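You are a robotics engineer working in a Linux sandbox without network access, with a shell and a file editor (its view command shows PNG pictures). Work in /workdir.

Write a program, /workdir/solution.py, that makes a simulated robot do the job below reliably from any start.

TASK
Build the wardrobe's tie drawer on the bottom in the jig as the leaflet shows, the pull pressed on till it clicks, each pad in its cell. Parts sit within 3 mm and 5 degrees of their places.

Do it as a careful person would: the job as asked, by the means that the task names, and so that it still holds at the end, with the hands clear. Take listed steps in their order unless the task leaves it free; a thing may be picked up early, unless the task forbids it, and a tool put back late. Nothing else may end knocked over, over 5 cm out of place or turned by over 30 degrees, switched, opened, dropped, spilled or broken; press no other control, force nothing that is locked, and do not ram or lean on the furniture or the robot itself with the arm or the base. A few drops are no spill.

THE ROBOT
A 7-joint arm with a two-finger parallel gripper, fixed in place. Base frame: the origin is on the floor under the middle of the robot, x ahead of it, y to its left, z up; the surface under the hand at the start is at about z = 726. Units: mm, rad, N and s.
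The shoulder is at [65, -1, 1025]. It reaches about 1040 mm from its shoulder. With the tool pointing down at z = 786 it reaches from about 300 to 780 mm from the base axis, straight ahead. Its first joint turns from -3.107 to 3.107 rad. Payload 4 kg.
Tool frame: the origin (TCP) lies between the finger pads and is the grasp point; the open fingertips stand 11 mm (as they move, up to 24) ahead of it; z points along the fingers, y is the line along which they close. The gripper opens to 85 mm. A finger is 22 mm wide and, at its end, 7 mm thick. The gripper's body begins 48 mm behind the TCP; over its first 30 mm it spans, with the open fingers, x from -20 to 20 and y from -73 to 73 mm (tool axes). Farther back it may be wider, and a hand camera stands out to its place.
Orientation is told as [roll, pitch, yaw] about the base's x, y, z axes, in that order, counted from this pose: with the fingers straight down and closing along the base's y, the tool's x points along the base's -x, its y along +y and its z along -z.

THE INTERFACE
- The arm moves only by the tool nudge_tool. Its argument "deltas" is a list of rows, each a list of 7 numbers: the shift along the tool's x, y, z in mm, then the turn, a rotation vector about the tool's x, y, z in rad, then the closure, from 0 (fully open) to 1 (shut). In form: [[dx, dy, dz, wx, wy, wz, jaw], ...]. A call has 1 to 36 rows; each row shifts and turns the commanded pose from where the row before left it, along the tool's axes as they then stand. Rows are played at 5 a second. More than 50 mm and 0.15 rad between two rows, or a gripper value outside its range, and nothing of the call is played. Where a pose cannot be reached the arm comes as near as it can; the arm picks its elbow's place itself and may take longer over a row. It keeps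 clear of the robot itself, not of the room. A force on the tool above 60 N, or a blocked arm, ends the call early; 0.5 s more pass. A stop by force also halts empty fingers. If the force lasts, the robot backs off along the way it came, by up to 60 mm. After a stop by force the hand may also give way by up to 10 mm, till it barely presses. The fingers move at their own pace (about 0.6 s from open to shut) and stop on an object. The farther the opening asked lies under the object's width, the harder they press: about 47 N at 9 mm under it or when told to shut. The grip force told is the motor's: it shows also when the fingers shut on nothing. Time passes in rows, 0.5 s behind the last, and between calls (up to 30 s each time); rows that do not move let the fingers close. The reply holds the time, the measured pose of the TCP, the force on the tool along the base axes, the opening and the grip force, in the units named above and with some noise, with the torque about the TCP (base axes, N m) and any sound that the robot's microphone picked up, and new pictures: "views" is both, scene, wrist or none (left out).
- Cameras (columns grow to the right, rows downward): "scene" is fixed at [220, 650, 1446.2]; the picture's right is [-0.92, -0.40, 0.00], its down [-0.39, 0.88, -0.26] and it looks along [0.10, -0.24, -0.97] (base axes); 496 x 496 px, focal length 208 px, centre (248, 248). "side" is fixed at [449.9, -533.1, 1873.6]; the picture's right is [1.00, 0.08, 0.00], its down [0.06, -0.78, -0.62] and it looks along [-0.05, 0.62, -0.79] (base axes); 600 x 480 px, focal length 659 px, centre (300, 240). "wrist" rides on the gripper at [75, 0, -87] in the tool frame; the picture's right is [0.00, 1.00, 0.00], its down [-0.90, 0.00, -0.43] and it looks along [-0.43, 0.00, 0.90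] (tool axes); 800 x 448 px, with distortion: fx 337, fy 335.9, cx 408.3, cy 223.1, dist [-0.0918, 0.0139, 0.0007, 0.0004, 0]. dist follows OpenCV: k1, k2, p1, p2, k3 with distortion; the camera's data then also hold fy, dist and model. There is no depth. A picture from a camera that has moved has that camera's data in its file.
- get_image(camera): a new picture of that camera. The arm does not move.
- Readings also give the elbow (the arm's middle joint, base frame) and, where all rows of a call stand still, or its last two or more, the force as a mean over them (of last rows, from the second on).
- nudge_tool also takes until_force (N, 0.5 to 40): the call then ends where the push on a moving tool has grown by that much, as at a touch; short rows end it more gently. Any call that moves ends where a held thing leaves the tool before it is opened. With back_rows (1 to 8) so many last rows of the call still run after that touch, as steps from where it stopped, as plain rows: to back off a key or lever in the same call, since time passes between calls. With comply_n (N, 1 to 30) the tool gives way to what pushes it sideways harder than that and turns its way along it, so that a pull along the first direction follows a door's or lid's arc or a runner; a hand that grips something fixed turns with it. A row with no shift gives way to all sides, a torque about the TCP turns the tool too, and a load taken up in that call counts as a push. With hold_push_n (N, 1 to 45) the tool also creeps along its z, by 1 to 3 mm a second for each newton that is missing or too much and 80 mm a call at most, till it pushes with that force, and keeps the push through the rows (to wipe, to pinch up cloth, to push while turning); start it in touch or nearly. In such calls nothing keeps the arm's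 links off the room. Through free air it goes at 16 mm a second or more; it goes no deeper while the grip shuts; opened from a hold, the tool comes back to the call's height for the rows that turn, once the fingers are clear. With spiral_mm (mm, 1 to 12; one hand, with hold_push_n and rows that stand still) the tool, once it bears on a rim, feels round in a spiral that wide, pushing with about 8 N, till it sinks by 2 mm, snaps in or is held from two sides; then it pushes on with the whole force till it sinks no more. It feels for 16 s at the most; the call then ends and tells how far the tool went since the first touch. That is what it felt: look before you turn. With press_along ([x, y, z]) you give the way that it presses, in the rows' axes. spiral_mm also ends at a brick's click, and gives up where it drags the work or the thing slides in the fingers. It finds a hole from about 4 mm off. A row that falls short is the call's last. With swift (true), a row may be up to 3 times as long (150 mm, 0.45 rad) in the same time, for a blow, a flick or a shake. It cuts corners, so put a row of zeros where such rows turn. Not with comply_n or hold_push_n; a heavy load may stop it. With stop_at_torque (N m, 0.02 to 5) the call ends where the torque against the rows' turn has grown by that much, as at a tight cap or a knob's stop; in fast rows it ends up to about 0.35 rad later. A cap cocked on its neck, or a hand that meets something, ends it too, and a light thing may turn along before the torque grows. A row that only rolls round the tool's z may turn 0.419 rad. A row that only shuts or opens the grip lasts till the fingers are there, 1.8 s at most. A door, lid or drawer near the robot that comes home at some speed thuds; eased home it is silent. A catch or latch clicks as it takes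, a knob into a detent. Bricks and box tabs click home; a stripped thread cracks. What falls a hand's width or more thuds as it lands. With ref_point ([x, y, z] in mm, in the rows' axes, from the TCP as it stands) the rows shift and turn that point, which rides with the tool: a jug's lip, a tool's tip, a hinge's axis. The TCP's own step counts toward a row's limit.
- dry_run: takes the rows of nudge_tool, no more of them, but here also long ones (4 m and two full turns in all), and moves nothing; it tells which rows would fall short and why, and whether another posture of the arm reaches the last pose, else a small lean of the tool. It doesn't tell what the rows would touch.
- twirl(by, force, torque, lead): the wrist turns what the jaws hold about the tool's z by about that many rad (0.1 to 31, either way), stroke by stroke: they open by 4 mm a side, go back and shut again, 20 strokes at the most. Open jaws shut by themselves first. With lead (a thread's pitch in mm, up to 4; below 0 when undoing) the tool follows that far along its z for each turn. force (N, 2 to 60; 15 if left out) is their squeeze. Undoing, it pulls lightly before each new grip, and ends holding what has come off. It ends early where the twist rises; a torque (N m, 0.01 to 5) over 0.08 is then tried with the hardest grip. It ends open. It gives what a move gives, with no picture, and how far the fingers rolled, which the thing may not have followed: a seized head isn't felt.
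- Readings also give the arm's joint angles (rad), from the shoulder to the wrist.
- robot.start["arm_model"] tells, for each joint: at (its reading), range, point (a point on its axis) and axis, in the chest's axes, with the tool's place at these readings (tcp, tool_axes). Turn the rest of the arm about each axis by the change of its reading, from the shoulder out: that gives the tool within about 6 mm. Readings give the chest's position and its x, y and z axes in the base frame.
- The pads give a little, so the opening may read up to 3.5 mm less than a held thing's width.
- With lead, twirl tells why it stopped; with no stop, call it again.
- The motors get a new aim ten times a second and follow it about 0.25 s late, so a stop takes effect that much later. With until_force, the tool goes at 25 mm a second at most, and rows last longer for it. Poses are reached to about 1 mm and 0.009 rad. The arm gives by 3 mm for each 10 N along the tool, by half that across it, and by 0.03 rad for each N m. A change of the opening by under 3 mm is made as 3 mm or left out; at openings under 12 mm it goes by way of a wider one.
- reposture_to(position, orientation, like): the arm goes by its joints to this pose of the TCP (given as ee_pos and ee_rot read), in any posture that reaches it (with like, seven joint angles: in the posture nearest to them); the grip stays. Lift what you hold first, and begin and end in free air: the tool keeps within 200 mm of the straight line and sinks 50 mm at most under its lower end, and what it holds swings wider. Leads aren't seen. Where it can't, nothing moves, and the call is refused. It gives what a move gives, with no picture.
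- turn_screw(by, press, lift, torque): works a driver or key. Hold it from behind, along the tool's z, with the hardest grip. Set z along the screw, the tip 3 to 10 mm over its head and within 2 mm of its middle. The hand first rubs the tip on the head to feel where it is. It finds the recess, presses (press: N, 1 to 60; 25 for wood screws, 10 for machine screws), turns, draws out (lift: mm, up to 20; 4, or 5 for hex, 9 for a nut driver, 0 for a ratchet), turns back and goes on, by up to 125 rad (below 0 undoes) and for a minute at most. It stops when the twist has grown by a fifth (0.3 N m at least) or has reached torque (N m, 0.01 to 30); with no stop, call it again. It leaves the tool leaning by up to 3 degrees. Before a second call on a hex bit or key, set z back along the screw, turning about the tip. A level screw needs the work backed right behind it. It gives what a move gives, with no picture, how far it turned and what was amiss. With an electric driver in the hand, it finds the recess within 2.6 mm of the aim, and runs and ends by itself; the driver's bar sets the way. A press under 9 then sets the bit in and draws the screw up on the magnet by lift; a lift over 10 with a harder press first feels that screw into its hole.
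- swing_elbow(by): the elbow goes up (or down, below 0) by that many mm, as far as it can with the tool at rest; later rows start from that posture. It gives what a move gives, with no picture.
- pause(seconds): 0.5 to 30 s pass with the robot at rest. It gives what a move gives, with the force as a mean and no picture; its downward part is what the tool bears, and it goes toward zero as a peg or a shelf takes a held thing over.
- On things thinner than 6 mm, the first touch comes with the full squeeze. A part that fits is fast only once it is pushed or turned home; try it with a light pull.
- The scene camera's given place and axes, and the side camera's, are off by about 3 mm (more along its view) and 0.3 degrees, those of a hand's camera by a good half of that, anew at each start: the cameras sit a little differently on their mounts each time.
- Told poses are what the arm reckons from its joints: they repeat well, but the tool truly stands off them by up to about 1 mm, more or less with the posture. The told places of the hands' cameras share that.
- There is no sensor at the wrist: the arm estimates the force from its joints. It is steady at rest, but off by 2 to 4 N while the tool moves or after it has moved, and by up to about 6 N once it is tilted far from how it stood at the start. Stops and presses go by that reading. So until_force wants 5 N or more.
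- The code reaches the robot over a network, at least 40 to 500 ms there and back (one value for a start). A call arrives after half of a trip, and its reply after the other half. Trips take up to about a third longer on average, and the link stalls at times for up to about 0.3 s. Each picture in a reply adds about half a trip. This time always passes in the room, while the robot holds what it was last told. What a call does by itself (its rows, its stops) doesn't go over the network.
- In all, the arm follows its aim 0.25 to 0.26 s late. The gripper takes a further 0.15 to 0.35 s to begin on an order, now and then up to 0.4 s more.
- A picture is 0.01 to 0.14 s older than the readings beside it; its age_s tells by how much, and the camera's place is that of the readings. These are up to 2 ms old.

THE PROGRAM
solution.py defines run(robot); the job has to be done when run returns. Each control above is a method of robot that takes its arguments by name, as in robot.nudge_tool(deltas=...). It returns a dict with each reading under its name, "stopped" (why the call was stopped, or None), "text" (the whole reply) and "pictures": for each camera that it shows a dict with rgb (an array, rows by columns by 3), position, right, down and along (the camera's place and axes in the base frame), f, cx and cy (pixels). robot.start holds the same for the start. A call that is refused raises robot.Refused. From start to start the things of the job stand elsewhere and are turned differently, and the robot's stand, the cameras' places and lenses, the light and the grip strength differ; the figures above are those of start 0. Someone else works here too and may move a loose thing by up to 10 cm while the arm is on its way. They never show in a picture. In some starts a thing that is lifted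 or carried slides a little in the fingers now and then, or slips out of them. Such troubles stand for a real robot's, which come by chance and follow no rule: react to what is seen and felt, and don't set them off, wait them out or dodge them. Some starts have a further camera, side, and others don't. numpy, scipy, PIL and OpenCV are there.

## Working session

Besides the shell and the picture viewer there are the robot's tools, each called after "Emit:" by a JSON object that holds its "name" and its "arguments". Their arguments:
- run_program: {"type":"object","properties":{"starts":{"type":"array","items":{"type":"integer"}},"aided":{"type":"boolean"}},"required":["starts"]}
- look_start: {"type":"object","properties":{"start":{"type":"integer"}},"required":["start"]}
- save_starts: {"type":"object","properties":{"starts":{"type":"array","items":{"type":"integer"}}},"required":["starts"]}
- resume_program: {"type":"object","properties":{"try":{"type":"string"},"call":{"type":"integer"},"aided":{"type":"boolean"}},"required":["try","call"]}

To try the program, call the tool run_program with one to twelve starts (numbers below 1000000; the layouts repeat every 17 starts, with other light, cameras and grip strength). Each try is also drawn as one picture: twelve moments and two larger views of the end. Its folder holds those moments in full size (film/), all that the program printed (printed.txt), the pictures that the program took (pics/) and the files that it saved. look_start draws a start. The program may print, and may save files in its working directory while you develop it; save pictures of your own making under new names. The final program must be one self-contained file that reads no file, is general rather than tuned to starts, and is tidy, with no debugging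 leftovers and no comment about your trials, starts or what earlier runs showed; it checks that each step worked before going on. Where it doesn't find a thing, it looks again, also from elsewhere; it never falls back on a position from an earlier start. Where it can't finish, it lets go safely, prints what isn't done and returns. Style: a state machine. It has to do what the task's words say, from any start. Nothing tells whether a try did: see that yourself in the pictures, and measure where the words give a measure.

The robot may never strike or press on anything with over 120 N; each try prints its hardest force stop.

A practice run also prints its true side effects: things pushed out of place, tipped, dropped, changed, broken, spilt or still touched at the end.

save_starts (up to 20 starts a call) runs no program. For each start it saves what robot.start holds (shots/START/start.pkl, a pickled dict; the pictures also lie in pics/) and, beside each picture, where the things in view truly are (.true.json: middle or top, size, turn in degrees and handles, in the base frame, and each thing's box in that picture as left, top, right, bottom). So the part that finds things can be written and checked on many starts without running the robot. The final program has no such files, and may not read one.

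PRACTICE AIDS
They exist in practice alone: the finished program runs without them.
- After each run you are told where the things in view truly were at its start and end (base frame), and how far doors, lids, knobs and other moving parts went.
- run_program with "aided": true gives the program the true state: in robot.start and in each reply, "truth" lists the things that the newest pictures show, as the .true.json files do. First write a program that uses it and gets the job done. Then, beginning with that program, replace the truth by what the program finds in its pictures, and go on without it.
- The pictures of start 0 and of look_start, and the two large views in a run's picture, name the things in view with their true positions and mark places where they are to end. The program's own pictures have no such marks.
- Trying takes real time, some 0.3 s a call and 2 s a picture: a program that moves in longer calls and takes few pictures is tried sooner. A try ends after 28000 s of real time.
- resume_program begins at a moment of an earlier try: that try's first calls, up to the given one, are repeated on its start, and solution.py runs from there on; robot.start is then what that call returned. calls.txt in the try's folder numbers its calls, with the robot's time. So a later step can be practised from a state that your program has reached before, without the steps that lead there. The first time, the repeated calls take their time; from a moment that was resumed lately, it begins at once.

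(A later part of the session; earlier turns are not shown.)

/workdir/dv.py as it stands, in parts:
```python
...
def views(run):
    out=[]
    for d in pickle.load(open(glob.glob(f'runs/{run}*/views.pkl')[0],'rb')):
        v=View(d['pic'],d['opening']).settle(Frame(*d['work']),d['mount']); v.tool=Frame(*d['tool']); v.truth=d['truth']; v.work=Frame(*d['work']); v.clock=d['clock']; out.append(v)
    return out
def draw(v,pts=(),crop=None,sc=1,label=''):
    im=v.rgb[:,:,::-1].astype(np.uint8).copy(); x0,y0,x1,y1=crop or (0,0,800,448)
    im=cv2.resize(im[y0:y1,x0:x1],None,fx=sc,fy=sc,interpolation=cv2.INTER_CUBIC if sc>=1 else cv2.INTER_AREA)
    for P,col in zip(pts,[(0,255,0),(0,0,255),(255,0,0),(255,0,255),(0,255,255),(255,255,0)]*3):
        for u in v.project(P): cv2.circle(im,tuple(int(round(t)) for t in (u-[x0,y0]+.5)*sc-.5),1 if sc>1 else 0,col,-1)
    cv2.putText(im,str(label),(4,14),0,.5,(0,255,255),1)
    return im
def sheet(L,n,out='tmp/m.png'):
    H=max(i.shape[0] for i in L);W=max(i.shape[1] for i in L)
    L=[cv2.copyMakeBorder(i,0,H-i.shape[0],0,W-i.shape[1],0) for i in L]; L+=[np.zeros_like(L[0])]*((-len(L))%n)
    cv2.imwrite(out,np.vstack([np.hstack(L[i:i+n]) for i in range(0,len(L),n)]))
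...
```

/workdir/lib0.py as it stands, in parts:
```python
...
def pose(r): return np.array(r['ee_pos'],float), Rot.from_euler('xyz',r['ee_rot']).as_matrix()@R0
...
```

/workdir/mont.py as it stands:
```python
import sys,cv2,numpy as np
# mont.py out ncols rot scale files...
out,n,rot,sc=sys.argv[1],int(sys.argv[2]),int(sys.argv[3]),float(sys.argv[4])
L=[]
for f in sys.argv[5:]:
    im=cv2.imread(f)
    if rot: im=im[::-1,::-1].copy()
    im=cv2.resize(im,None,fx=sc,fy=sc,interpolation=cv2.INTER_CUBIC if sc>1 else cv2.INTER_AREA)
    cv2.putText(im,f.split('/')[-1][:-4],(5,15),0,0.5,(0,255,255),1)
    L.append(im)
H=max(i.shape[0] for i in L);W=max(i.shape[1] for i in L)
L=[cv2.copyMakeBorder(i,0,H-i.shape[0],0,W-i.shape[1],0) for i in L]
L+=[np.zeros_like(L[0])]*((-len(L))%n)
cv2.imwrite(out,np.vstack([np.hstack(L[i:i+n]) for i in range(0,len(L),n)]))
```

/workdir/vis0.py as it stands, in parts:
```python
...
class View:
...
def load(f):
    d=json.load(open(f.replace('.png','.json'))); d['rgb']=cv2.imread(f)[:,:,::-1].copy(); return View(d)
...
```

```bash
cd /workdir && grep -v "^  view\|^held loose\|^felt" runs/011_start1/notes.txt | awk '/== front/{p=1} /== first long/{p=0} p' | cut -c1-330 | head -90; ls -la --time-style=full-iso runs/011_start1 | head -12
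```

```text
== front
  t=98.9 tcp [119.4  17.8 150.7] yaw -90.2 lean [-0.1  0. ] off [ 0.1 -0.   0.7] F [ 1. -1.  0.] op 25.9 0.1  
  t=102.4 tcp [-354.8    0.2  113.9] yaw -90.2 lean [-0.1  0. ] off [ 0.2  0.2 -0.1] F [-1. -2. -0.] op 25.9 0.0  
rack (-0.60 0.64 -0.15 | -0.00 0.00 -0.12) 0.41304347826086957
  t=103.3 tcp [-354.6    1.1   83.8] yaw -90.2 lean [-0.1  0. ] off [-0.3  0.5 -0.1] F [-0. -1. -1.] op 25.9 0.1  
  t=105.4 tcp [-353.9    1.2   53.8] yaw -90.2 lean [-0.1  0. ] off [ 0.4  0.6 -0.1] F [ 0. -2. -1.] op 25.9 0.0 {'until_force': 12} 
  t=106.7 tcp [-354.2    1.2   53.9] yaw -90.1 lean [-0.1  0.1] off [0.1 0.6 0. ] F [-1. -2. -1.] op 12.1 38.0  
  t=107.8 tcp [-354.1    1.2   53.9] yaw -90.1 lean [-0.1  0.1] off [0.2 0.6 0. ] F [-1. -2. -1.] op 12.1 38.1  
gripped (-0.14 0.61 -0.20 | -0.00 -0.00 -0.80) 0.3333333333333333
  t=109.2 tcp [-353.6    0.6   74.4] yaw -90.2 lean [-0.1  0. ] off [ 0.7 -0.2  0.5] F [-1. -1. -2.] op 12.1 37.7  
  t=110.2 tcp [-353.7    0.2  135.8] yaw -90.2 lean [-0.1  0. ] off [ 0.6 -0.6  0.8] F [-0. -1. -1.] op 12.1 37.3  
  t=113.9 tcp [ -1.2 -95.1 112.8] yaw 0.6 lean [ 0.1 -0.2] off [-0.2  0.7  0.7] F [-1. -0.  2.] op 12.1 37.6  
held tight (0.06 -0.00 0.00 | 0.00 0.00 -0.00) 0.022727272727272728
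err (-0.29 -0.51 0.85 | 0.20 -0.14 -0.03) [ -0.13  -0.3  -59.15]
  t=115.7 tcp [ -1.8 -94.4 112.6] yaw 0.7 lean [ 0.3 -0.4] off [-0.7  0.4  0.7] F [-3.  0.  1.] op 12.1 37.7  
held tight (0.00 0.18 -0.00 | 0.00 -0.00 -0.19) 0.13636363636363635
err (-1.03 0.50 0.38 | 0.40 -0.35 -0.15) [ -0.66   0.92 -59.61]
  t=117.5 tcp [ -1.1 -95.  112.9] yaw 0.6 lean [0.1 0.1] off [0.  0.3 0.7] F [-3.  1. -0.] op 12.1 38.0  
held tight (0.14 -0.00 0.00 | 0.00 0.00 -0.01) 0.022727272727272728
err (-0.55 -0.39 0.69 | 0.26 0.19 -0.00) [ -0.75  -0.11 -59.31]
  t=119.3 tcp [ -0.2 -94.5 112.3] yaw 0.8 lean [0.2 0. ] off [0.2 0.4 0.1] F [-1.  1. -1.] op 12.1 38.3  
held tight (0.14 -0.06 0.00 | 0.00 0.00 0.08) 0.045454545454545456
err (0.31 0.20 0.17 | 0.34 0.12 0.18) [  0.18   0.55 -59.83]
  t=121.1 tcp [ -0.1 -94.7 112. ] yaw 0.7 lean [ 0. -0.] off [ 0.3  0.4 -0.1] F [-1. -0.  0.] op 12.1 37.2  
held tight (0.13 0.01 0.00 | 0.00 0.00 -0.02) 0.045454545454545456
err (0.53 -0.07 0.24 | 0.13 0.07 0.01) [  0.46   0.06 -59.76]
  t=122.9 tcp [ -0.  -94.3 109.7] yaw 0.8 lean [ 0.  -0.1] off [0.3 0.7 6.6] F [-2.  0.  0.] op 12.1 37.7 {'until_force': 8} stopped in row 5: the force on the tool changed by as much as was asked; the commanded pose now lies on the row's line, as far along as the tool got stopped in row 5:the force on the tool changed by as muc
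entered False
  t=135.7 tcp [ -8.1 -95.9 100.8] yaw 0.5 lean [ 0.7 -1.1] off [-8.1 -1.6 -8.9] F [-0. -1. -2.] op 12.1 37.0 {'hold_push_n': 15, 'spiral_mm': 2} stopped in row 3: it sank and bears again, or is held from two sides; the commanded pose is now the measured one the tool went since the first touch:[-1.6, 8.0, -8.7] stopped in row 3:i
clock: 135.7
ee_pos: [318.2, -37.2, 841.9]
ee_rot: [0.012, -0.019, -1.562]
wrist_force: [-1.3, 0.3, -1.8]
mean force: [0.56, 2.62, 8.04]
torque: [-0.2, -0.47, -0.13]
opening: 12.1
grasp_force: 37.0
joint angles: [-0.442, 0.297, -0.38, 2.384, 0.279, 0.483, 1.41]
elbow: [166.8, -56.9, 1428.0]
joints allow a turn about the tool's z of: [6.283, -3.142]
the tool went since the first touch: [-1.6, 8.0, -8.7]
chest position: [0.1, 0.0, 1024.9]
chest axes: [[1.0, 0.0, 0.0], [0.0, 1.0, 0.0], [0.0, 0.0, 1.0]]
stopped in row 3: it sank and bears again, or is held from two sides; the commanded pose is now the measured one
  t=137.6 tcp [-11.1 -95.4  90.1] yaw 0.6 lean [ 0.9 -1.5] off [-3.   0.5 30.3] F [-3. -2.  1.] op 12.1 36.9 {'until_force': 30} stopped in row 6: the force on the tool changed by as much as was asked; the commanded pose now lies on the row's line, as far along as the tool got stopped in row 6:the force on the tool changed by as
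  t=140.9 tcp [-10.8 -94.4  59.8] yaw 0.5 lean [ 1.5 -2. ] off [ 0.3  1.  13. ] F [-2. -6. 38.] op 12.1 38.1  
depth 0.010720501228178136
  t=143.1 tcp [-10.7 -95.2  63.2] yaw 0.5 lean [ 0.9 -1.6] off [0.4 0.2 0.4] F [-2. -2. -1.] op 12.1 37.9  
  t=144.6 tcp [-10.3 -95.   59.7] yaw 0.5 lean [ 1.  -1.7] off [0.8 0.4 3.9] F [-2. -3. 10.] op 12.1 37.7  
  t=146.1 tcp [-10.2 -95.2  60.1] yaw 0.5 lean [ 0.9 -1.6] off [0.9 0.2 0.3] F [-2. -2. -1.] op 12.1 37.9  
  t=147.4 tcp [-10.2 -95.2  60.2] yaw 0.5 lean [ 0.9 -1.6] off [0.9 0.2 0.4] F [-2. -2.  1.] op 26.5 0.0  
  t=149.0 tcp [-11.  -95.2 110.7] yaw 0.5 lean [ 1.  -1.6] off [0.1 0.2 0.9] F [-2. -0.  1.] op 26.5 0.1  
home (1.88 -0.05 -0.55 | -0.00 0.37 0.37) 0.3712574850299401
== back
  t=150.0 tcp [-11.3 -95.  150.5] yaw 0.5 lean [ 1.1 -1.6] off [-0.2  0.3  0.5] F [-2. -1. -1.] op 26.5 0.1  
  t=153.9 tcp [-304.3   -0.5  102.3] yaw -90.0 lean [-0.2  0.1] off [ 0.7 -0.5  0.3] F [ 0. -0. -0.] op 26.5 0.1  
rack (0.11 0.31 -0.02 | -0.00 -0.00 0.01) 0.9945945945945946
  t=154.9 tcp [-304.1    0.3   71.8] yaw -90.1 lean [-0.2  0.1] off [ 0.5  0.4 -0.2] F [-2.  0. -0.] op 26.5 0.1  
  t=157.0 tcp [-303.9    0.    41.8] yaw -90.0 lean [-0.2  0.1] off [ 0.7  0.1 -0.2] F [-1. -2.  0.] op 26.5 0.1 {'until_force': 12} 
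  t=158.5 tcp [-304.4    0.    42. ] yaw -90.0 lean [-0.2  0.2] off [ 0.2  0.1 -0. ] F [-3. -2.  0.] op 12.1 38.0  
  t=159.6 tcp [-304.4    0.    42. ] yaw -90.0 lean [-0.2  0.2] off [ 0.2  0.1 -0. ] F [-3. -2.  0.] op 12.1 38.3  
gripped (0.09 1.52 -0.05 | -0.00 -0.00 -0.06) 0.8939393939393939
  t=160.9 tcp [-304.     0.    61.7] yaw -90.0 lean [-0.2  0.1] off [ 0.6  0.1 -0.3] F [-3. -1. -1.] op 12.1 37.9  
  t=162.0 tcp [-304.2    0.2  123.7] yaw -90.0 lean [ 0.1 -0.2] off [0.4 0.3 0.7] F [ 0. -2. -2.] op 12.1 37.9  
  t=165.7 tcp [ 0.4 96.8 99.8] yaw -180.0 lean [ 0.2 -0.1] off [ 0.3 -0.2 -0.2] F [-1. -1. -1.] op 12.1 37.8  
held tight (0.01 -0.09 -0.02 | -0.00 -0.00 0.07) 0.8125
err (-2.00 0.49 -0.47 | -0.03 0.27 0.04) [ -2.23   0.46 -48.47]
  t=167.5 tcp [ -1.7  97.1 100.1] yaw -179.9 lean [-0.2 -0.2] off [ 0.1 -0.2 -0.2] F [-2. -1. -0.] op 12.1 38.0  
held tight (0.02 -0.12 -0.02 | -0.00 -0.00 0.06) 0.8095238095238095
err (0.34 -0.19 -0.03 | 0.42 0.32 0.07) [  0.07   0.16 -48.02]
  t=170.1 tcp [-1.5 97.6 92.2] yaw -180.0 lean [-0.2  0.2] off [0.3 0.4 1. ] F [-2.  0.  1.] op 12.1 37.5 {'until_force': 8} 
entered True
  t=171.8 tcp [-0.1 97.2 88.9] yaw -179.9 lean [-0.3 -0.1] off [ 1.7 -0.  40.8] F [ 1. -1.  2.] op 12.1 37.8 {'until_force': 30} stopped in row 5: the force on the tool changed by as much as was asked; the commanded pose now lies on the row's line, as far along as the tool got stopped in row 5:the force on the tool changed by as
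  t=175.7 tcp [  2.2 100.3  53. ] yaw 179.4 lean [ 0.5 -0.3] off [ 2.3  3.1 17.9] F [ 4. -5. 36.] op 12.1 38.1  
depth 4.927440145882926
  t=178.0 tcp [ 1.7 98.7 53.4] yaw 179.9 lean [ 0.4 -0.3] off [1.8 1.5 2.3] F [5. 0. 5.] op 12.1 38.2  
  t=179.4 tcp [ 1.6 98.8 53.4] yaw 179.9 lean [ 0.4 -0.3] off [1.7 1.6 9.3] F [ 5. -4. 19.] op 12.1 38.0  
  t=180.9 tcp [ 1.6 98.8 53.4] yaw 179.7 lean [ 0.4 -0.3] off [1.7 1.6 5.3] F [ 5. -2. 11.] op 12.1 37.3  
  t=183.0 tcp [ 1.7 98.8 53.5] yaw 179.9 lean [ 0.4 -0.3] off [1.8 1.6 5.4] F [-0. -1.  0.] op 26.5 0.1  
  t=184.7 tcp [-1.8 96.9 98.1] yaw 179.8 lean [-0.2  0.1] off [-1.7 -0.3  0. ] F [-1. -1. -1.] op 26.5 0.0  
home (0.80 -0.87 1.07 | -0.00 0.36 -0.04) 0.4024390243902439
total 79092
drwxr-xr-x  4 agent agent     4096 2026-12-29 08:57:54.081492046 +0000 .
drwxr-xr-x 21 agent agent     4096 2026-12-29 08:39:20.205542069 +0000 ..
-rw-r--r--  1 agent agent     4350 1970-01-01 00:00:00.000000000 +0000 calls.txt
drwxr-xr-x  2 agent agent     4096 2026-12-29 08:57:54.061492047 +0000 film
-rw-r--r--  1 agent agent  1275787 1970-01-01 00:00:00.000000000 +0000 film.png
-rw-r--r--  1 agent agent    38005 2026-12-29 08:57:36.040407933 +0000 notes.txt
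drwxr-xr-x  2 agent agent     4096 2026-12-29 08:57:35.937873131 +0000 pics
-rw-r--r--  1 agent agent        0 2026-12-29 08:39:20.503954231 +0000 printed.txt
-rw-r--r--  1 agent agent    26263 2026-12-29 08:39:20.212641208 +0000 solution.py
-rw-r--r--  1 agent agent 79616032 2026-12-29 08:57:36.037492857 +0000 views.pkl
```

View /workdir/runs/011_start1/film.png

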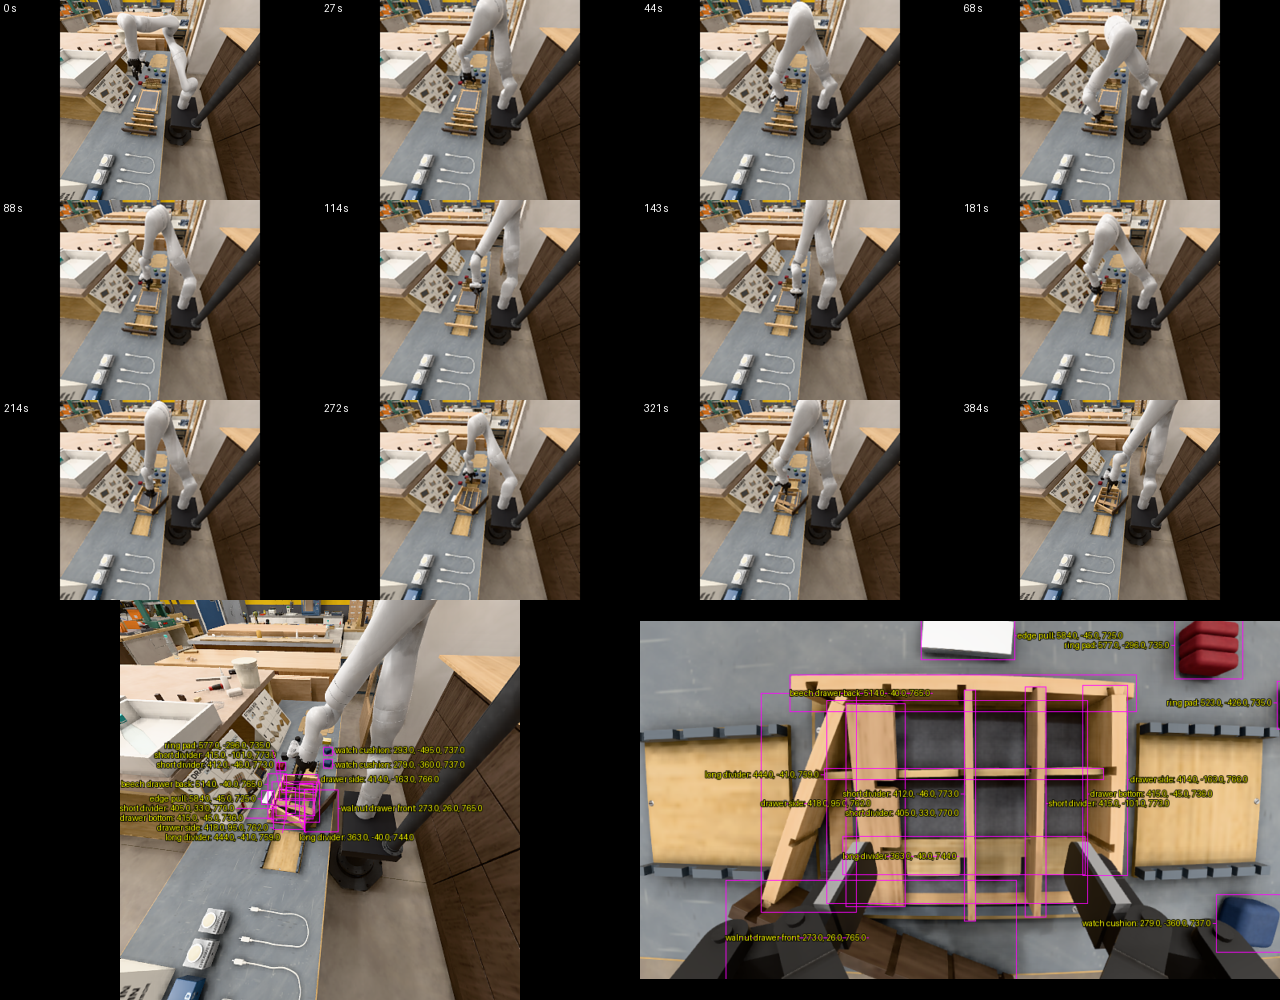

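```bash
cd /workdir && for e in ex4 ex5 ex6; do echo "## $e"; cat $e.py; done; head -c 2500 runs/006_start4/printed.txt; echo; echo; head -c 2500 runs/007_start4/printed.txt
```

```text
## ex4
import pickle
def run(robot):
    A=Arm(robot);K=Kin(robot.start)
    T=robot.start['truth']
    b=[t for t in T if t['name']=='drawer bottom'][0]
    J=Rz(np.radians(b['yaw'])); c=np.array([*b['centre'][:2],0.])
    R=J@Rz(-np.pi/2)@R0; p=c+[0,0,900]
    repost(A,K,p,R)
    log=[]
    def raw(p,R,tag):
        rows=A.rows(A.p,A.R,p,R,0.)+[[0,0,0,0,0,0,0.]]
        A.last=robot.nudge_tool(deltas=rows); A.p,A.R=p,R
        log.append((tag,p,R,{k:v for k,v in A.last.items() if k not in('pictures','truth')}))
    for k in range(6):
        for s in [1]*12+[-1]*12:
            if k<3: raw(A.p+np.eye(3)[k]*.25*s,A.R,k)
            else: raw(A.p,Rot.from_rotvec(np.eye(3)[k-3]*.002*s).as_matrix()@A.R,k)
    pickle.dump((p,R,log),open('log.pkl','wb'))
## ex5
import pickle
def run(robot):
    A=Arm(robot);K=Kin(robot.start)
    T=robot.start['truth']
    b=[t for t in T if t['name']=='drawer bottom'][0]
    J=Rz(np.radians(b['yaw'])); c=np.array([*b['centre'][:2],0.])
    R=J@Rz(-np.pi/2)@R0; p=c+[0,0,900]
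    repost(A,K,p,R)
    log=[]
    def raw(d):
        r=robot.nudge_tool(deltas=[[float(v) for v in d]+[0.],[0.]*7,[0.]*7],views='wrist')
        cam={k:v for k,v in r['pictures']['wrist'].items() if k!='rgb'}
        log.append((d,cam,{k:v for k,v in r.items() if k not in('pictures','truth')}))
    raw(np.zeros(6))
    for k in (0,1,2,5,3):
        u=1 if k<3 else .00873
        for s in (2.3,2.3,2.3,-3.4,-3.4,5.3,5.3,-10.7,1.3,1.3,1.3,-3.9):
            raw(np.eye(6)[k]*s*u)
    pickle.dump(log,open('log.pkl','wb'))
## ex6
import pickle
def run(robot):
    A=Arm(robot);K=Kin(robot.start)
    T=robot.start['truth']
    b=[t for t in T if t['name']=='drawer bottom'][0]
    J=Rz(np.radians(b['yaw'])); c=np.array([*b['centre'][:2],0.])
    R=J@Rz(-np.pi/2)@R0; p=c+[0,0,900]
    repost(A,K,p,R)
    log=[]; rng=np.random.default_rng(0)
    for mm,deg,kw,tail in ((2,1,{},1),(4,2,{},1),(8,4,{},1),(16,5.5,{},1),(8,4,{},0),(4,2,{'swift':True},1),(8,4,{'swift':True},1),(8,4,{'swift':True},0)):
        for k in range(8):
            pt=p+rng.uniform(-1,1,3); Rt=Rot.from_rotvec(rng.uniform(-.01,.01,3)).as_matrix()@R
            po=pt+mm*np.array([.7,.7,1]); Ro=Rot.from_rotvec(np.radians(deg)*np.array([.7,.7,1])).as_matrix()@Rt
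            rows=A.rows(A.p,A.R,po,Ro,0.,ang=.149)+[[0.]*7]*2+A.rows(po,Ro,pt,Rt,0.,ang=.149)+[[0.]*7]*tail
            robot.nudge_tool(deltas=rows,**kw); A.p,A.R=pt,Rt
            r=robot.nudge_tool(deltas=[[0.]*7],views='wrist')
            cam={k:v for k,v in r['pictures']['wrist'].items() if k!='rgb'}
            log.append(((mm,deg,kw,tail),pt,Rt,cam,{k:v for k,v in r.items() if k not in('pictures','truth')}))
    pickle.dump(log,open('log.pkl','wb'))
repost [ 0.88  0.54  0.    1.63 -0.    0.97 -0.1 ] [0.874, 0.538, -0.009, 1.632, 0.002, 0.974, -0.093] err [ 0.1 -0.4 -0.1] [0.0021 0.0021 0.0052] 7.3


repost [ 0.88  0.54  0.    1.63 -0.    0.97 -0.1 ] [0.874, 0.538, -0.009, 1.632, 0.002, 0.974, -0.093] err [ 0.1 -0.4 -0.1] [0.0021 0.0021 0.0052] 7.3
```

```bash
cd /workdir && python - <<'E'
import pickle,numpy as np
from lib0 import *
np.set_printoptions(suppress=True,linewidth=170,precision=2)
p,R,log=pickle.load(open('runs/006_start4/log.pkl','rb'))
print('ex4: slow ramps, base axes')
for k in range(6):
    L=[l for l in log if l[0]==k]
    E=np.array([np.r_[pose(l[3])[0]-p,np.degrees(Rot.from_matrix(pose(l[3])[1]@R.T).as_rotvec())] for l in L])
    print(k,E[:,k].round(1)); print('    others sd',E.std(0))
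log=pickle.load(open('runs/007_start4/log.pkl','rb'))
from vis0 import View
def T(l):
    v=View({**l[1],'rgb':np.zeros((1,1,3))}); return np.array(l[2]['ee_pos']),v.R0
p0,C0=T(log[0]); R0t=pose(log[0][2])[1]; cum=np.zeros(6)
for l in log[1:]:
    cum+=l[0]; p,C=T(l)
    e=np.r_[R0t.T@(p-p0),R0t.T@Rot.from_matrix(C@C0.T).as_rotvec()]-cum; e[3:]=np.degrees(e[3:])
    k=np.argmax(np.abs(l[0])); print(k,'%6.2f'%(l[0][k]*(1 if k<3 else 57.3)),e,l[2]['clock'],sep=' ') if k in (0,2,5) else None
E
```

```text
ex4: slow ramps, base axes
0 [ 0.1  1.1  1.1  1.1  1.1  2.3  2.2  2.2  2.2  2.2  3.3  3.6  3.6  3.2  2.3  2.3  2.3  2.3  1.   1.1  1.1  1.1  1.1 -0.1]
    others sd [0.99 0.25 0.15 0.   0.   0.  ]
1 [0.3 0.3 1.  1.  1.  1.6 1.6 2.3 2.3 3.1 3.  3.1 3.1 3.1 3.  2.2 2.3 1.8 1.8 0.9 1.  1.  1.  0.3]
    others sd [0.42 0.96 0.11 0.   0.   0.  ]
2 [0.1 0.1 1.2 1.1 1.1 1.1 1.1 1.1 1.9 1.8 1.9 1.9 1.9 1.9 1.9 1.9 1.9 1.  1.1 1.1 1.1 1.1 0.  0.1]
    others sd [0.21 0.24 0.63 0.   0.   0.  ]
3 [0.1 0.1 0.1 0.4 0.4 0.7 0.7 0.7 0.7 0.7 1.3 1.3 1.3 1.3 1.3 1.3 0.5 0.5 0.5 0.5 0.5 0.5 0.1 0.1]
    others sd [0.12 0.2  0.36 0.42 0.13 0.17]
4 [ 0.2  0.1  0.1  0.1  0.5  0.5  0.9  0.9  0.9  0.9  0.9  1.3  1.3  1.3  1.3  1.3  0.6  0.6  0.6  0.6  0.6  0.6  0.2 -0.2]
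    others sd [0.13 0.29 0.36 0.1  0.43 0.05]
5 [-0.1 -0.1  0.4  0.4  0.4  0.4  0.9  0.9  0.9  0.9  0.9  1.4  1.4  1.4  0.9  0.9  0.9  0.9  0.4  0.4  0.4  0.4  0.4 -0.1]
    others sd [0.04 0.05 0.03 0.02 0.02 0.42]
0   2.30 [-0.03 -0.84 -0.1   0.01 -0.02 -0.01] 9.8
0   2.30 [ 0.14 -0.33 -0.2   0.01 -0.01  0.01] 11.0
0   2.30 [-0.39 -0.25 -0.1  -0.01 -0.01  0.  ] 12.3
0  -3.40 [ 0.25 -0.48 -0.3   0.    0.01  0.  ] 13.6
0  -3.40 [ 0.68 -0.63  0.1   0.    0.02  0.  ] 14.8
0   5.30 [ 0.54 -0.11 -0.2   0.    0.    0.01] 16.1
0   5.30 [ 0.26 -0.3   0.2  -0.   -0.   -0.01] 17.3
0 -10.70 [ 0.5  -0.07  0.    0.02  0.05 -0.01] 18.6
0   1.30 [ 0.11  0.29 -0.1   0.01 -0.    0.02] 19.9
0   1.30 [-0.19 -0.84  0.1   0.01  0.01 -0.01] 21.1
0   1.30 [ 0.35 -0.54 -0.1   0.    0.    0.  ] 22.4
0  -3.90 [ 0.07 -0.78  0.1   0.02  0.01  0.  ] 23.6
2   2.30 [0.42 0.15 0.1  0.   0.02 0.  ] 40.0
2   2.30 [ 0.35  0.09 -0.4  -0.   -0.   -0.01] 41.2
2   2.30 [ 0.5  -0.05 -0.1   0.02  0.    0.02] 42.5
2  -3.40 [ 0.49  0.08  0.1   0.01  0.02 -0.01] 43.8
2  -3.40 [ 0.28 -0.14  0.1   0.01  0.01  0.  ] 45.0
2   5.30 [ 0.49  0.09 -0.5   0.01 -0.01  0.  ] 46.3
2   5.30 [ 0.35 -0.04 -0.1   0.01 -0.    0.01] 47.5
2 -10.70 [ 0.5  -0.21  0.1   0.    0.02 -0.01] 48.8
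2   1.30 [ 0.35  0.08  0.3  -0.01  0.   -0.01] 50.1
2   1.30 [ 0.21 -0.06 -0.2  -0.   -0.01  0.  ] 51.3
2   1.30 [ 0.28  0.15 -0.7  -0.01  0.   -0.  ] 52.6
2  -3.90 [ 0.28  0.    0.3   0.01  0.01 -0.01] 53.9
5   1.15 [ 0.5  -0.92  0.1   0.01 -0.    0.24] 55.1
5   1.15 [ 0.36 -0.49 -0.6   0.02  0.01  0.09] 56.4
5   1.15 [ 0.36 -0.35 -0.5  -0.   -0.01  0.3 ] 57.6
5  -1.70 [ 0.28 -0.28 -0.5   0.02 -0.01  0.5 ] 58.9
5  -1.70 [ 0.29 -0.42 -0.4   0.02 -0.03  0.31] 60.1
5   2.65 [ 0.28 -0.28 -0.4   0.03 -0.02  0.38] 61.4
5   2.65 [ 0.28 -0.28 -0.5   0.02 -0.02  0.23] 62.6
5  -5.35 [ 0.28  0.    0.5  -0.01  0.02  0.3 ] 63.9
5   0.65 [ 0.5  -0.35 -0.7   0.01  0.02  0.15] 65.2
5   0.65 [ 0.43 -0.28 -0.6   0.01 -0.01  0.35] 66.4
5   0.65 [ 0.43 -0.28 -0.6   0.02  0.    0.21] 67.8
5  -1.95 [ 0.28 -0.14  0.3  -0.01 -0.02  0.36] 69.1
```

```bash
cd /workdir && awk '/==/{printf "\n%s:",$0} /view/{printf " %s",$2}' runs/011_start1/notes.txt; python - <<'E'
from dv import *
V=views('011')
sheet([draw(V[k],[],(230,0,590,448),1.4,k) for k in (21,22,23,28,29,30,31,34)],4)
E
```

```text
 0 1 2 3 4
== left side: 5 6 7 8 9 10 11 12
== right side: 13 14 15 16 17 18 19 20
== front: 21 22 23 24 25 26 27 28
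== back: 29 30 31 32 33
== first long divider: 34 35 36 37 38 39 40 41
== second long divider: 42 43 44 45 46 47 48 49
== first short divider: 50 51 52 53 54 55 56 57
== second short divider: 58 59 60 61 62 63 64 65
== third short divider: 66 67 68 69 70 71 72 73
```

View /workdir/tmp/m.png

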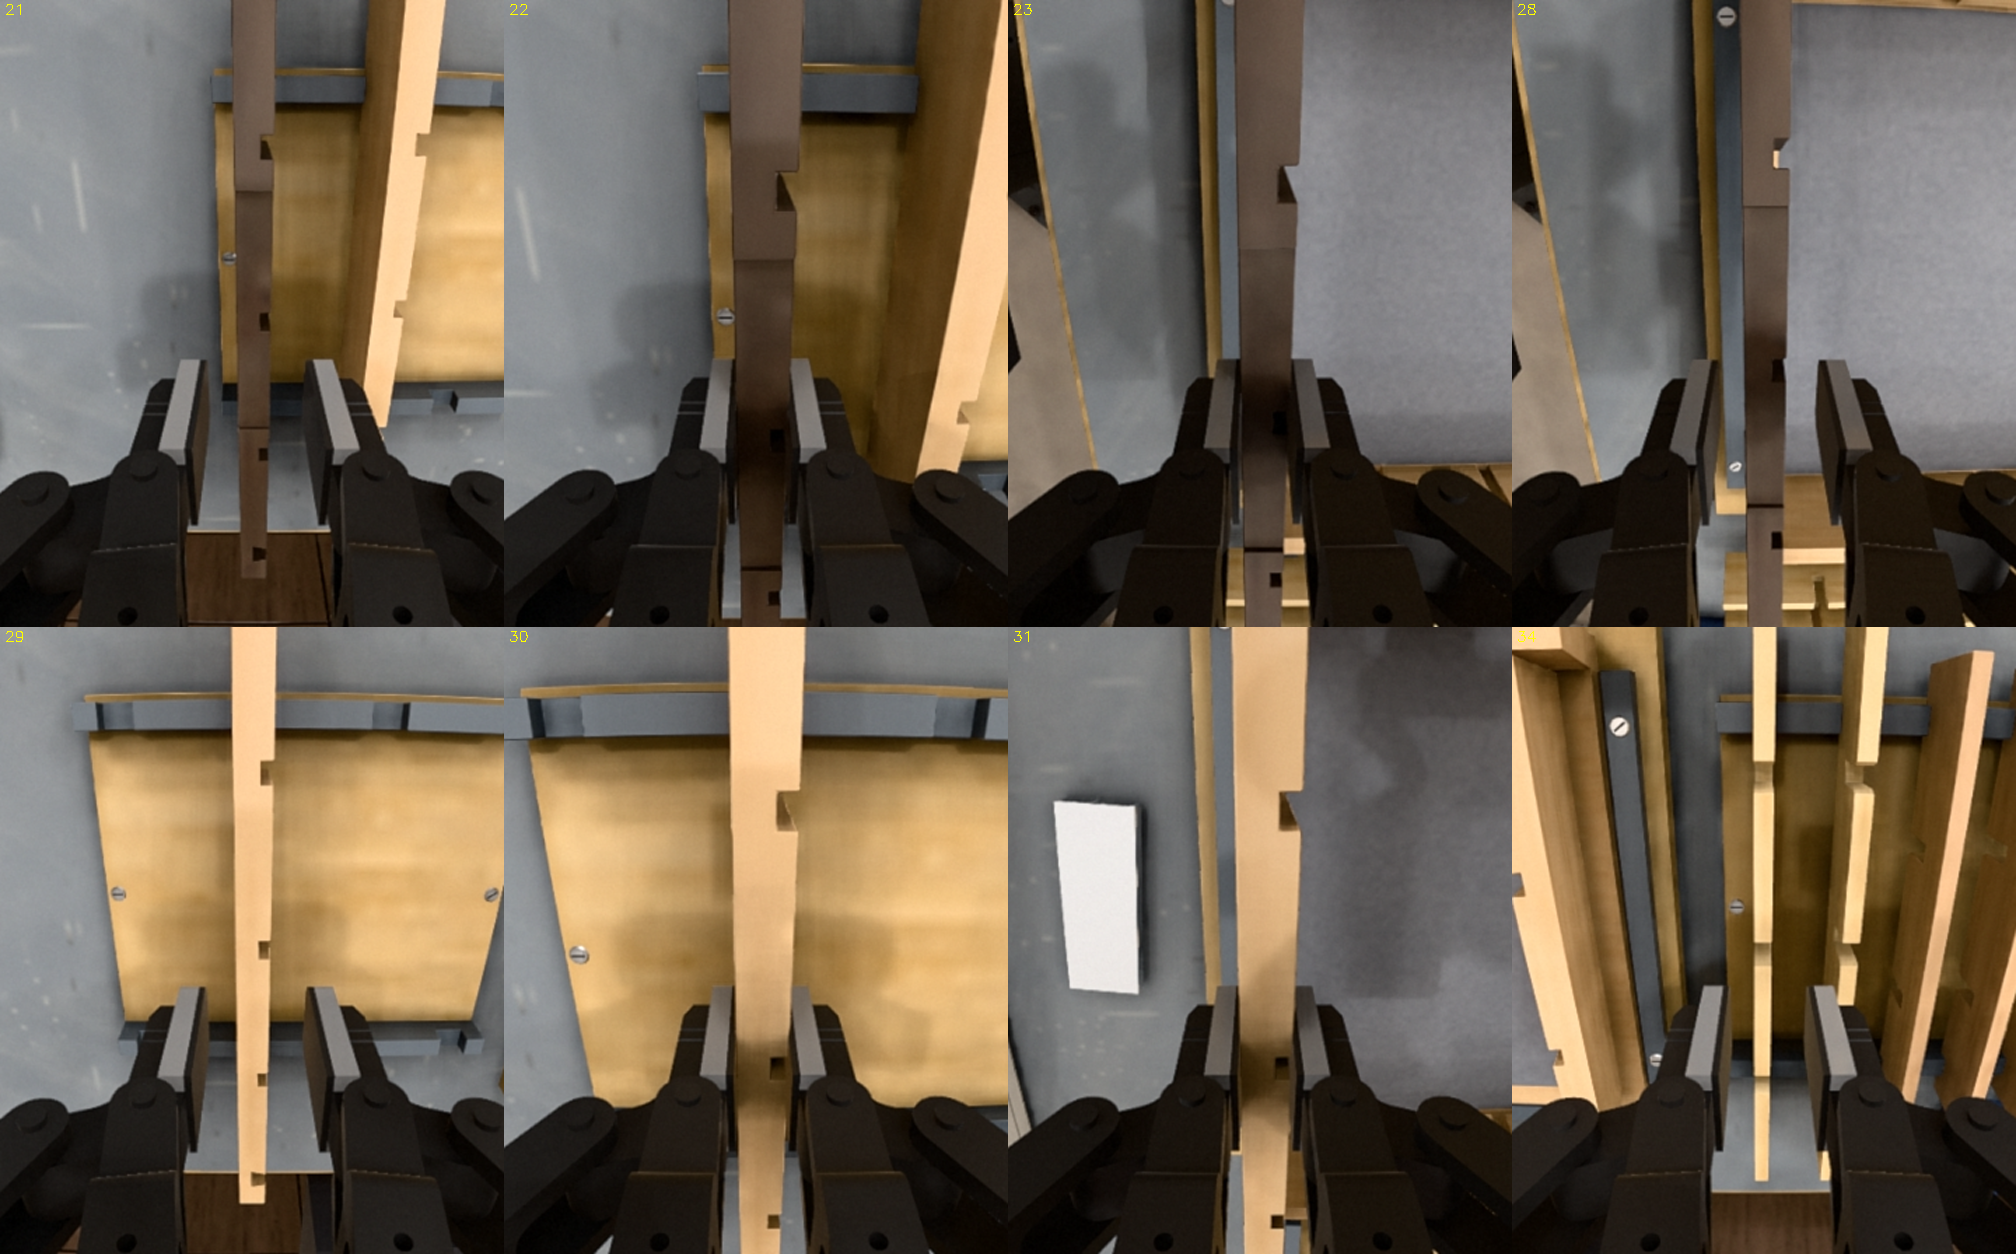

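```bash
cd /workdir && for d in runs/009_start*; do echo $d $(stat -c %y $d/solution.py | cut -c12-19) $(stat -c %y $d/log.pkl | cut -c12-19) $(tail -1 $d/calls.txt); done; df -h /workdir | tail -1; nproc
```

```text
runs/009_start0 08:21:26 08:22:15 11 37.5 s nudge_tool
runs/009_start12 08:21:43 08:22:25 11 32.0 s nudge_tool
runs/009_start14 08:21:26 08:22:05 11 32.6 s nudge_tool
runs/009_start15 08:21:41 08:22:26 11 34.6 s nudge_tool
runs/009_start16 08:21:26 08:22:14 11 39.0 s nudge_tool
runs/009_start2 08:21:43 08:22:25 11 34.3 s nudge_tool
runs/009_start3 08:21:43 08:22:24 11 32.7 s nudge_tool
runs/009_start5 08:22:00 08:22:44 11 34.4 s nudge_tool
runs/009_start7 08:21:59 08:22:42 11 35.3 s nudge_tool
runs/009_start9 08:21:24 08:22:06 11 33.4 s nudge_tool
/dev/vda        252G  2.0G   80G   3% /
2
```

```bash
cd /workdir && python - <<'E'
import pickle,json,glob,numpy as np
names={}
for s in range(17):
    seen={}
    for f in glob.glob(f'shots/{s}/pics/*.true.json'):
        for t in json.load(open(f))['things']: seen[(t['name'],tuple(t['centre']))]=t
    T=list(seen.values()); ld=sorted([t for t in T if t['name']=='long divider'],key=lambda t:-t['centre'][1])[0]
    yaw=ld['yaw']-90; a=np.radians(yaw); R=np.array([[np.cos(a),-np.sin(a)],[np.sin(a),np.cos(a)]])
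    c=np.array(ld['centre'][:2])-R@[195,0]; out=[]
    for t in T:
        p=R.T@(np.array(t['centre'][:2])-c); y=(t['yaw']-yaw+180)%360-180
        if any(k in t['name'] for k in('cush','pad','pull')): out.append(f"{t['name'][0]}({p[0]:.0f},{p[1]:.0f};{y:.0f} r{np.hypot(t['centre'][0]-65,t['centre'][1]):.0f})")
        elif not any(k in t['name'] for k in('drawer','divider')): names.setdefault(t['name'],[]).append((p.round().tolist(),t['centre'][2],t['size'],y))
    print(s,' '.join(sorted(out)))
for k,v in names.items(): print(k,v[:2],len(v))
E
ls runs/003_start1/pics/*wrist.png | head -30
```

```text
0 e(204,132;-108 r604) r(-5,165;157 r653) r(327,289;-167 r779) w(402,-70;39 r472) w(435,165;-78 r695) w(455,-148;-77 r442)
1 e(0,169;-5 r521) r(251,162;178 r591) r(381,108;-180 r625) w(315,-136;81 r419) w(450,-122;43 r545) w(459,-19;126 r603)
2 e(-271,145;-18 r738) r(230,166;95 r708) r(426,83;126 r709) w(348,173;106 r753) w(391,-56;-8 r575) w(476,-124;137 r580)
3 e(153,182;22 r590) r(262,182;-79 r618) r(491,163;30 r712) w(307,293;-12 r737) w(402,140;174 r642) w(455,-92;162 r505)
4 e(-26,171;126 r645) r(298,206;-85 r719) r(419,70;-100 r653) w(282,-145;160 r399) w(390,-139;-150 r474) w(480,-118;151 r555)
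5 e(-73,174;-70 r588) r(404,-77;95 r476) r(86,191;161 r592) w(196,-167;-110 r272) w(343,194;-158 r660) w(435,56;-166 r594)
6 e(220,190;-30 r695) r(447,110;-79 r731) r(469,15;-130 r673) w(306,-152;159 r440) w(402,-71;58 r565) w(495,-78;-99 r630)
7 e(-100,170;52 r706) r(293,272;58 r828) r(415,118;89 r734) w(214,177;21 r715) w(377,-132;-141 r506) w(389,-18;-180 r605)
8 e(299,157;136 r586) r(-67,178;164 r533) r(436,164;-116 r671) w(127,-162;50 r224) w(422,-115;127 r479) w(433,-7;171 r548)
9 e(-78,170;165 r599) r(460,146;-116 r651) r(78,178;153 r579) w(283,160;-80 r588) w(420,-108;8 r430) w(438,8;-86 r527)
10 e(-222,169;-50 r588) r(203,175;39 r545) r(395,91;-48 r557) w(234,278;75 r653) w(381,-124;-32 r397) w(460,-23;5 r521)
11 e(-7,172;126 r660) r(-174,160;-82 r708) r(499,-75;-175 r526) w(297,178;3 r664) w(378,-6;141 r516) w(398,-131;-96 r419)
12 e(-211,148;-144 r565) r(-16,169;59 r524) r(274,266;-20 r654) w(290,-141;-10 r314) w(405,-10;7 r488) w(438,92;101 r585)
13 e(-36,180;-8 r581) r(185,190;-19 r617) r(277,289;107 r741) w(299,169;-179 r640) w(387,-110;-47 r480) w(493,53;81 r666)
14 e(-236,153;32 r713) r(491,1;-30 r714) r(63,170;135 r692) w(274,277;-142 r842) w(390,-137;129 r545) w(392,75;46 r711)
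15 e(-109,178;-2 r744) r(167,172;-22 r691) r(435,55;-33 r641) w(266,313;88 r840) w(284,-146;36 r396) w(364,138;-109 r691)
16 e(-94,190;24 r750) r(151,-168;-160 r351) r(399,-45;-93 r535) w(263,187;-91 r714) w(372,137;-15 r692) w(404,46;169 r619)
shelf pin pack [([570.0, -100.0], 733.0, [75.0, 45.0, 26.0], 86.0), ([570.0, -100.0], 733.0, [75.0, 45.0, 26.0], 86.0)] 2
green wax tin [([565.0, 15.0], 732.0, [49.0, 49.0, 24.0], 0.0)] 1
runs/003_start1/pics/000_wrist.png
runs/003_start1/pics/001_wrist.png
runs/003_start1/pics/002_wrist.png
runs/003_start1/pics/003_wrist.png
runs/003_start1/pics/005_wrist.png
runs/003_start1/pics/006_wrist.png
runs/003_start1/pics/007_wrist.png
runs/003_start1/pics/008_wrist.png
runs/003_start1/pics/010_wrist.png
runs/003_start1/pics/011_wrist.png
runs/003_start1/pics/012_wrist.png
runs/003_start1/pics/013_wrist.png
runs/003_start1/pics/015_wrist.png
runs/003_start1/pics/016_wrist.png
runs/003_start1/pics/017_wrist.png
runs/003_start1/pics/019_wrist.png
runs/003_start1/pics/020_wrist.png
runs/003_start1/pics/021_wrist.png
runs/003_start1/pics/023_wrist.png
runs/003_start1/pics/024_wrist.png
runs/003_start1/pics/025_wrist.png
runs/003_start1/pics/027_wrist.png
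runs/003_start1/pics/028_wrist.png
runs/003_start1/pics/029_wrist.png
runs/003_start1/pics/030_wrist.png
runs/003_start1/pics/031_wrist.png
runs/003_start1/pics/033_wrist.png
runs/003_start1/pics/034_wrist.png
runs/003_start1/pics/035_wrist.png
runs/003_start1/pics/037_wrist.png
```

```bash
cd /workdir && python mont.py tmp/m.png 4 1 0.45 runs/003_start1/pics/{001,002,003,005,006,007,008,010,011,012,013,015}_wrist.png; python - <<'E'
import cv2
a=cv2.imread('/workdir/tmp/m.png'); b=cv2.imread('/workdir/shots/14/pics/000_side.png') if __import__('os').path.exists('/workdir/shots/14/pics/000_side.png') else cv2.imread('/workdir/start0/pics/000_side.png')
c=cv2.imread('/workdir/shots/15/pics/000_scene.png'); d=cv2.imread('/workdir/shots/3/pics/000_scene.png')
from dv import *
sheet([a,np.hstack([cv2.resize(b,(620,496)),c,d])],1)
E
```

```text
(no output)
```

View /workdir/tmp/m.png

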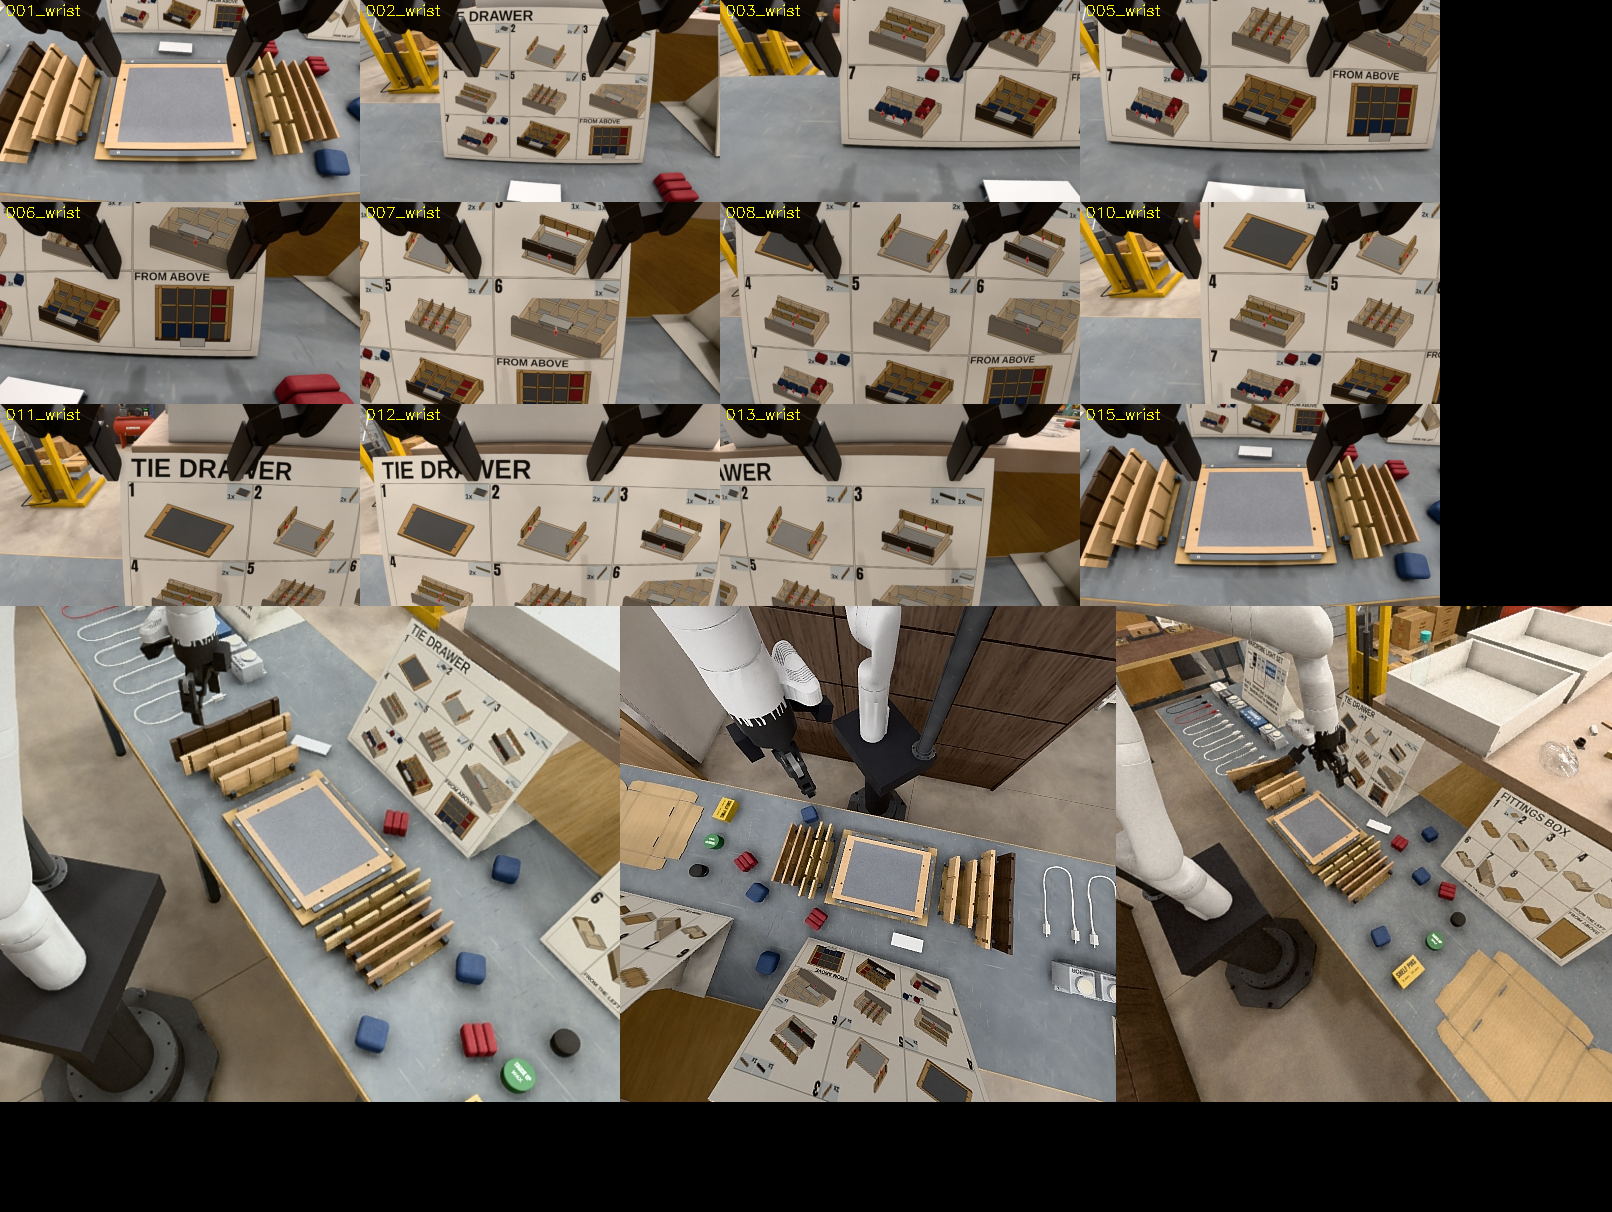

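```bash
cd /workdir && python - <<'E'
from dv import *
a=cv2.imread('runs/003_start1/pics/006_wrist.png')[::-1,::-1]; b=cv2.imread('runs/003_start1/pics/003_wrist.png')[::-1,::-1]
z=lambda im,c,s:cv2.resize(im[c[1]:c[3],c[0]:c[2]],None,fx=s,fy=s,interpolation=cv2.INTER_CUBIC)
sheet([z(a,(60,150,540,340),3),z(b,(290,130,770,320),3)],1)
E
cat start0/pics/000_scene.json | head -c 600; ls start0 start0/pics
```

```text
{"position": [220.0, 650.0, 1446.2], "right": [-0.9163, -0.4006, 0.0], "down": [-0.3867, 0.8845, -0.2611], "along": [0.1046, -0.2392, -0.9653], "f": 208.3, "cx": 248.0, "cy": 248.0, "age_s": 0.071}start0:
pics

start0/pics:
000_scene.json
000_scene.png
000_side.json
000_side.png
000_wrist.json
000_wrist.png
```

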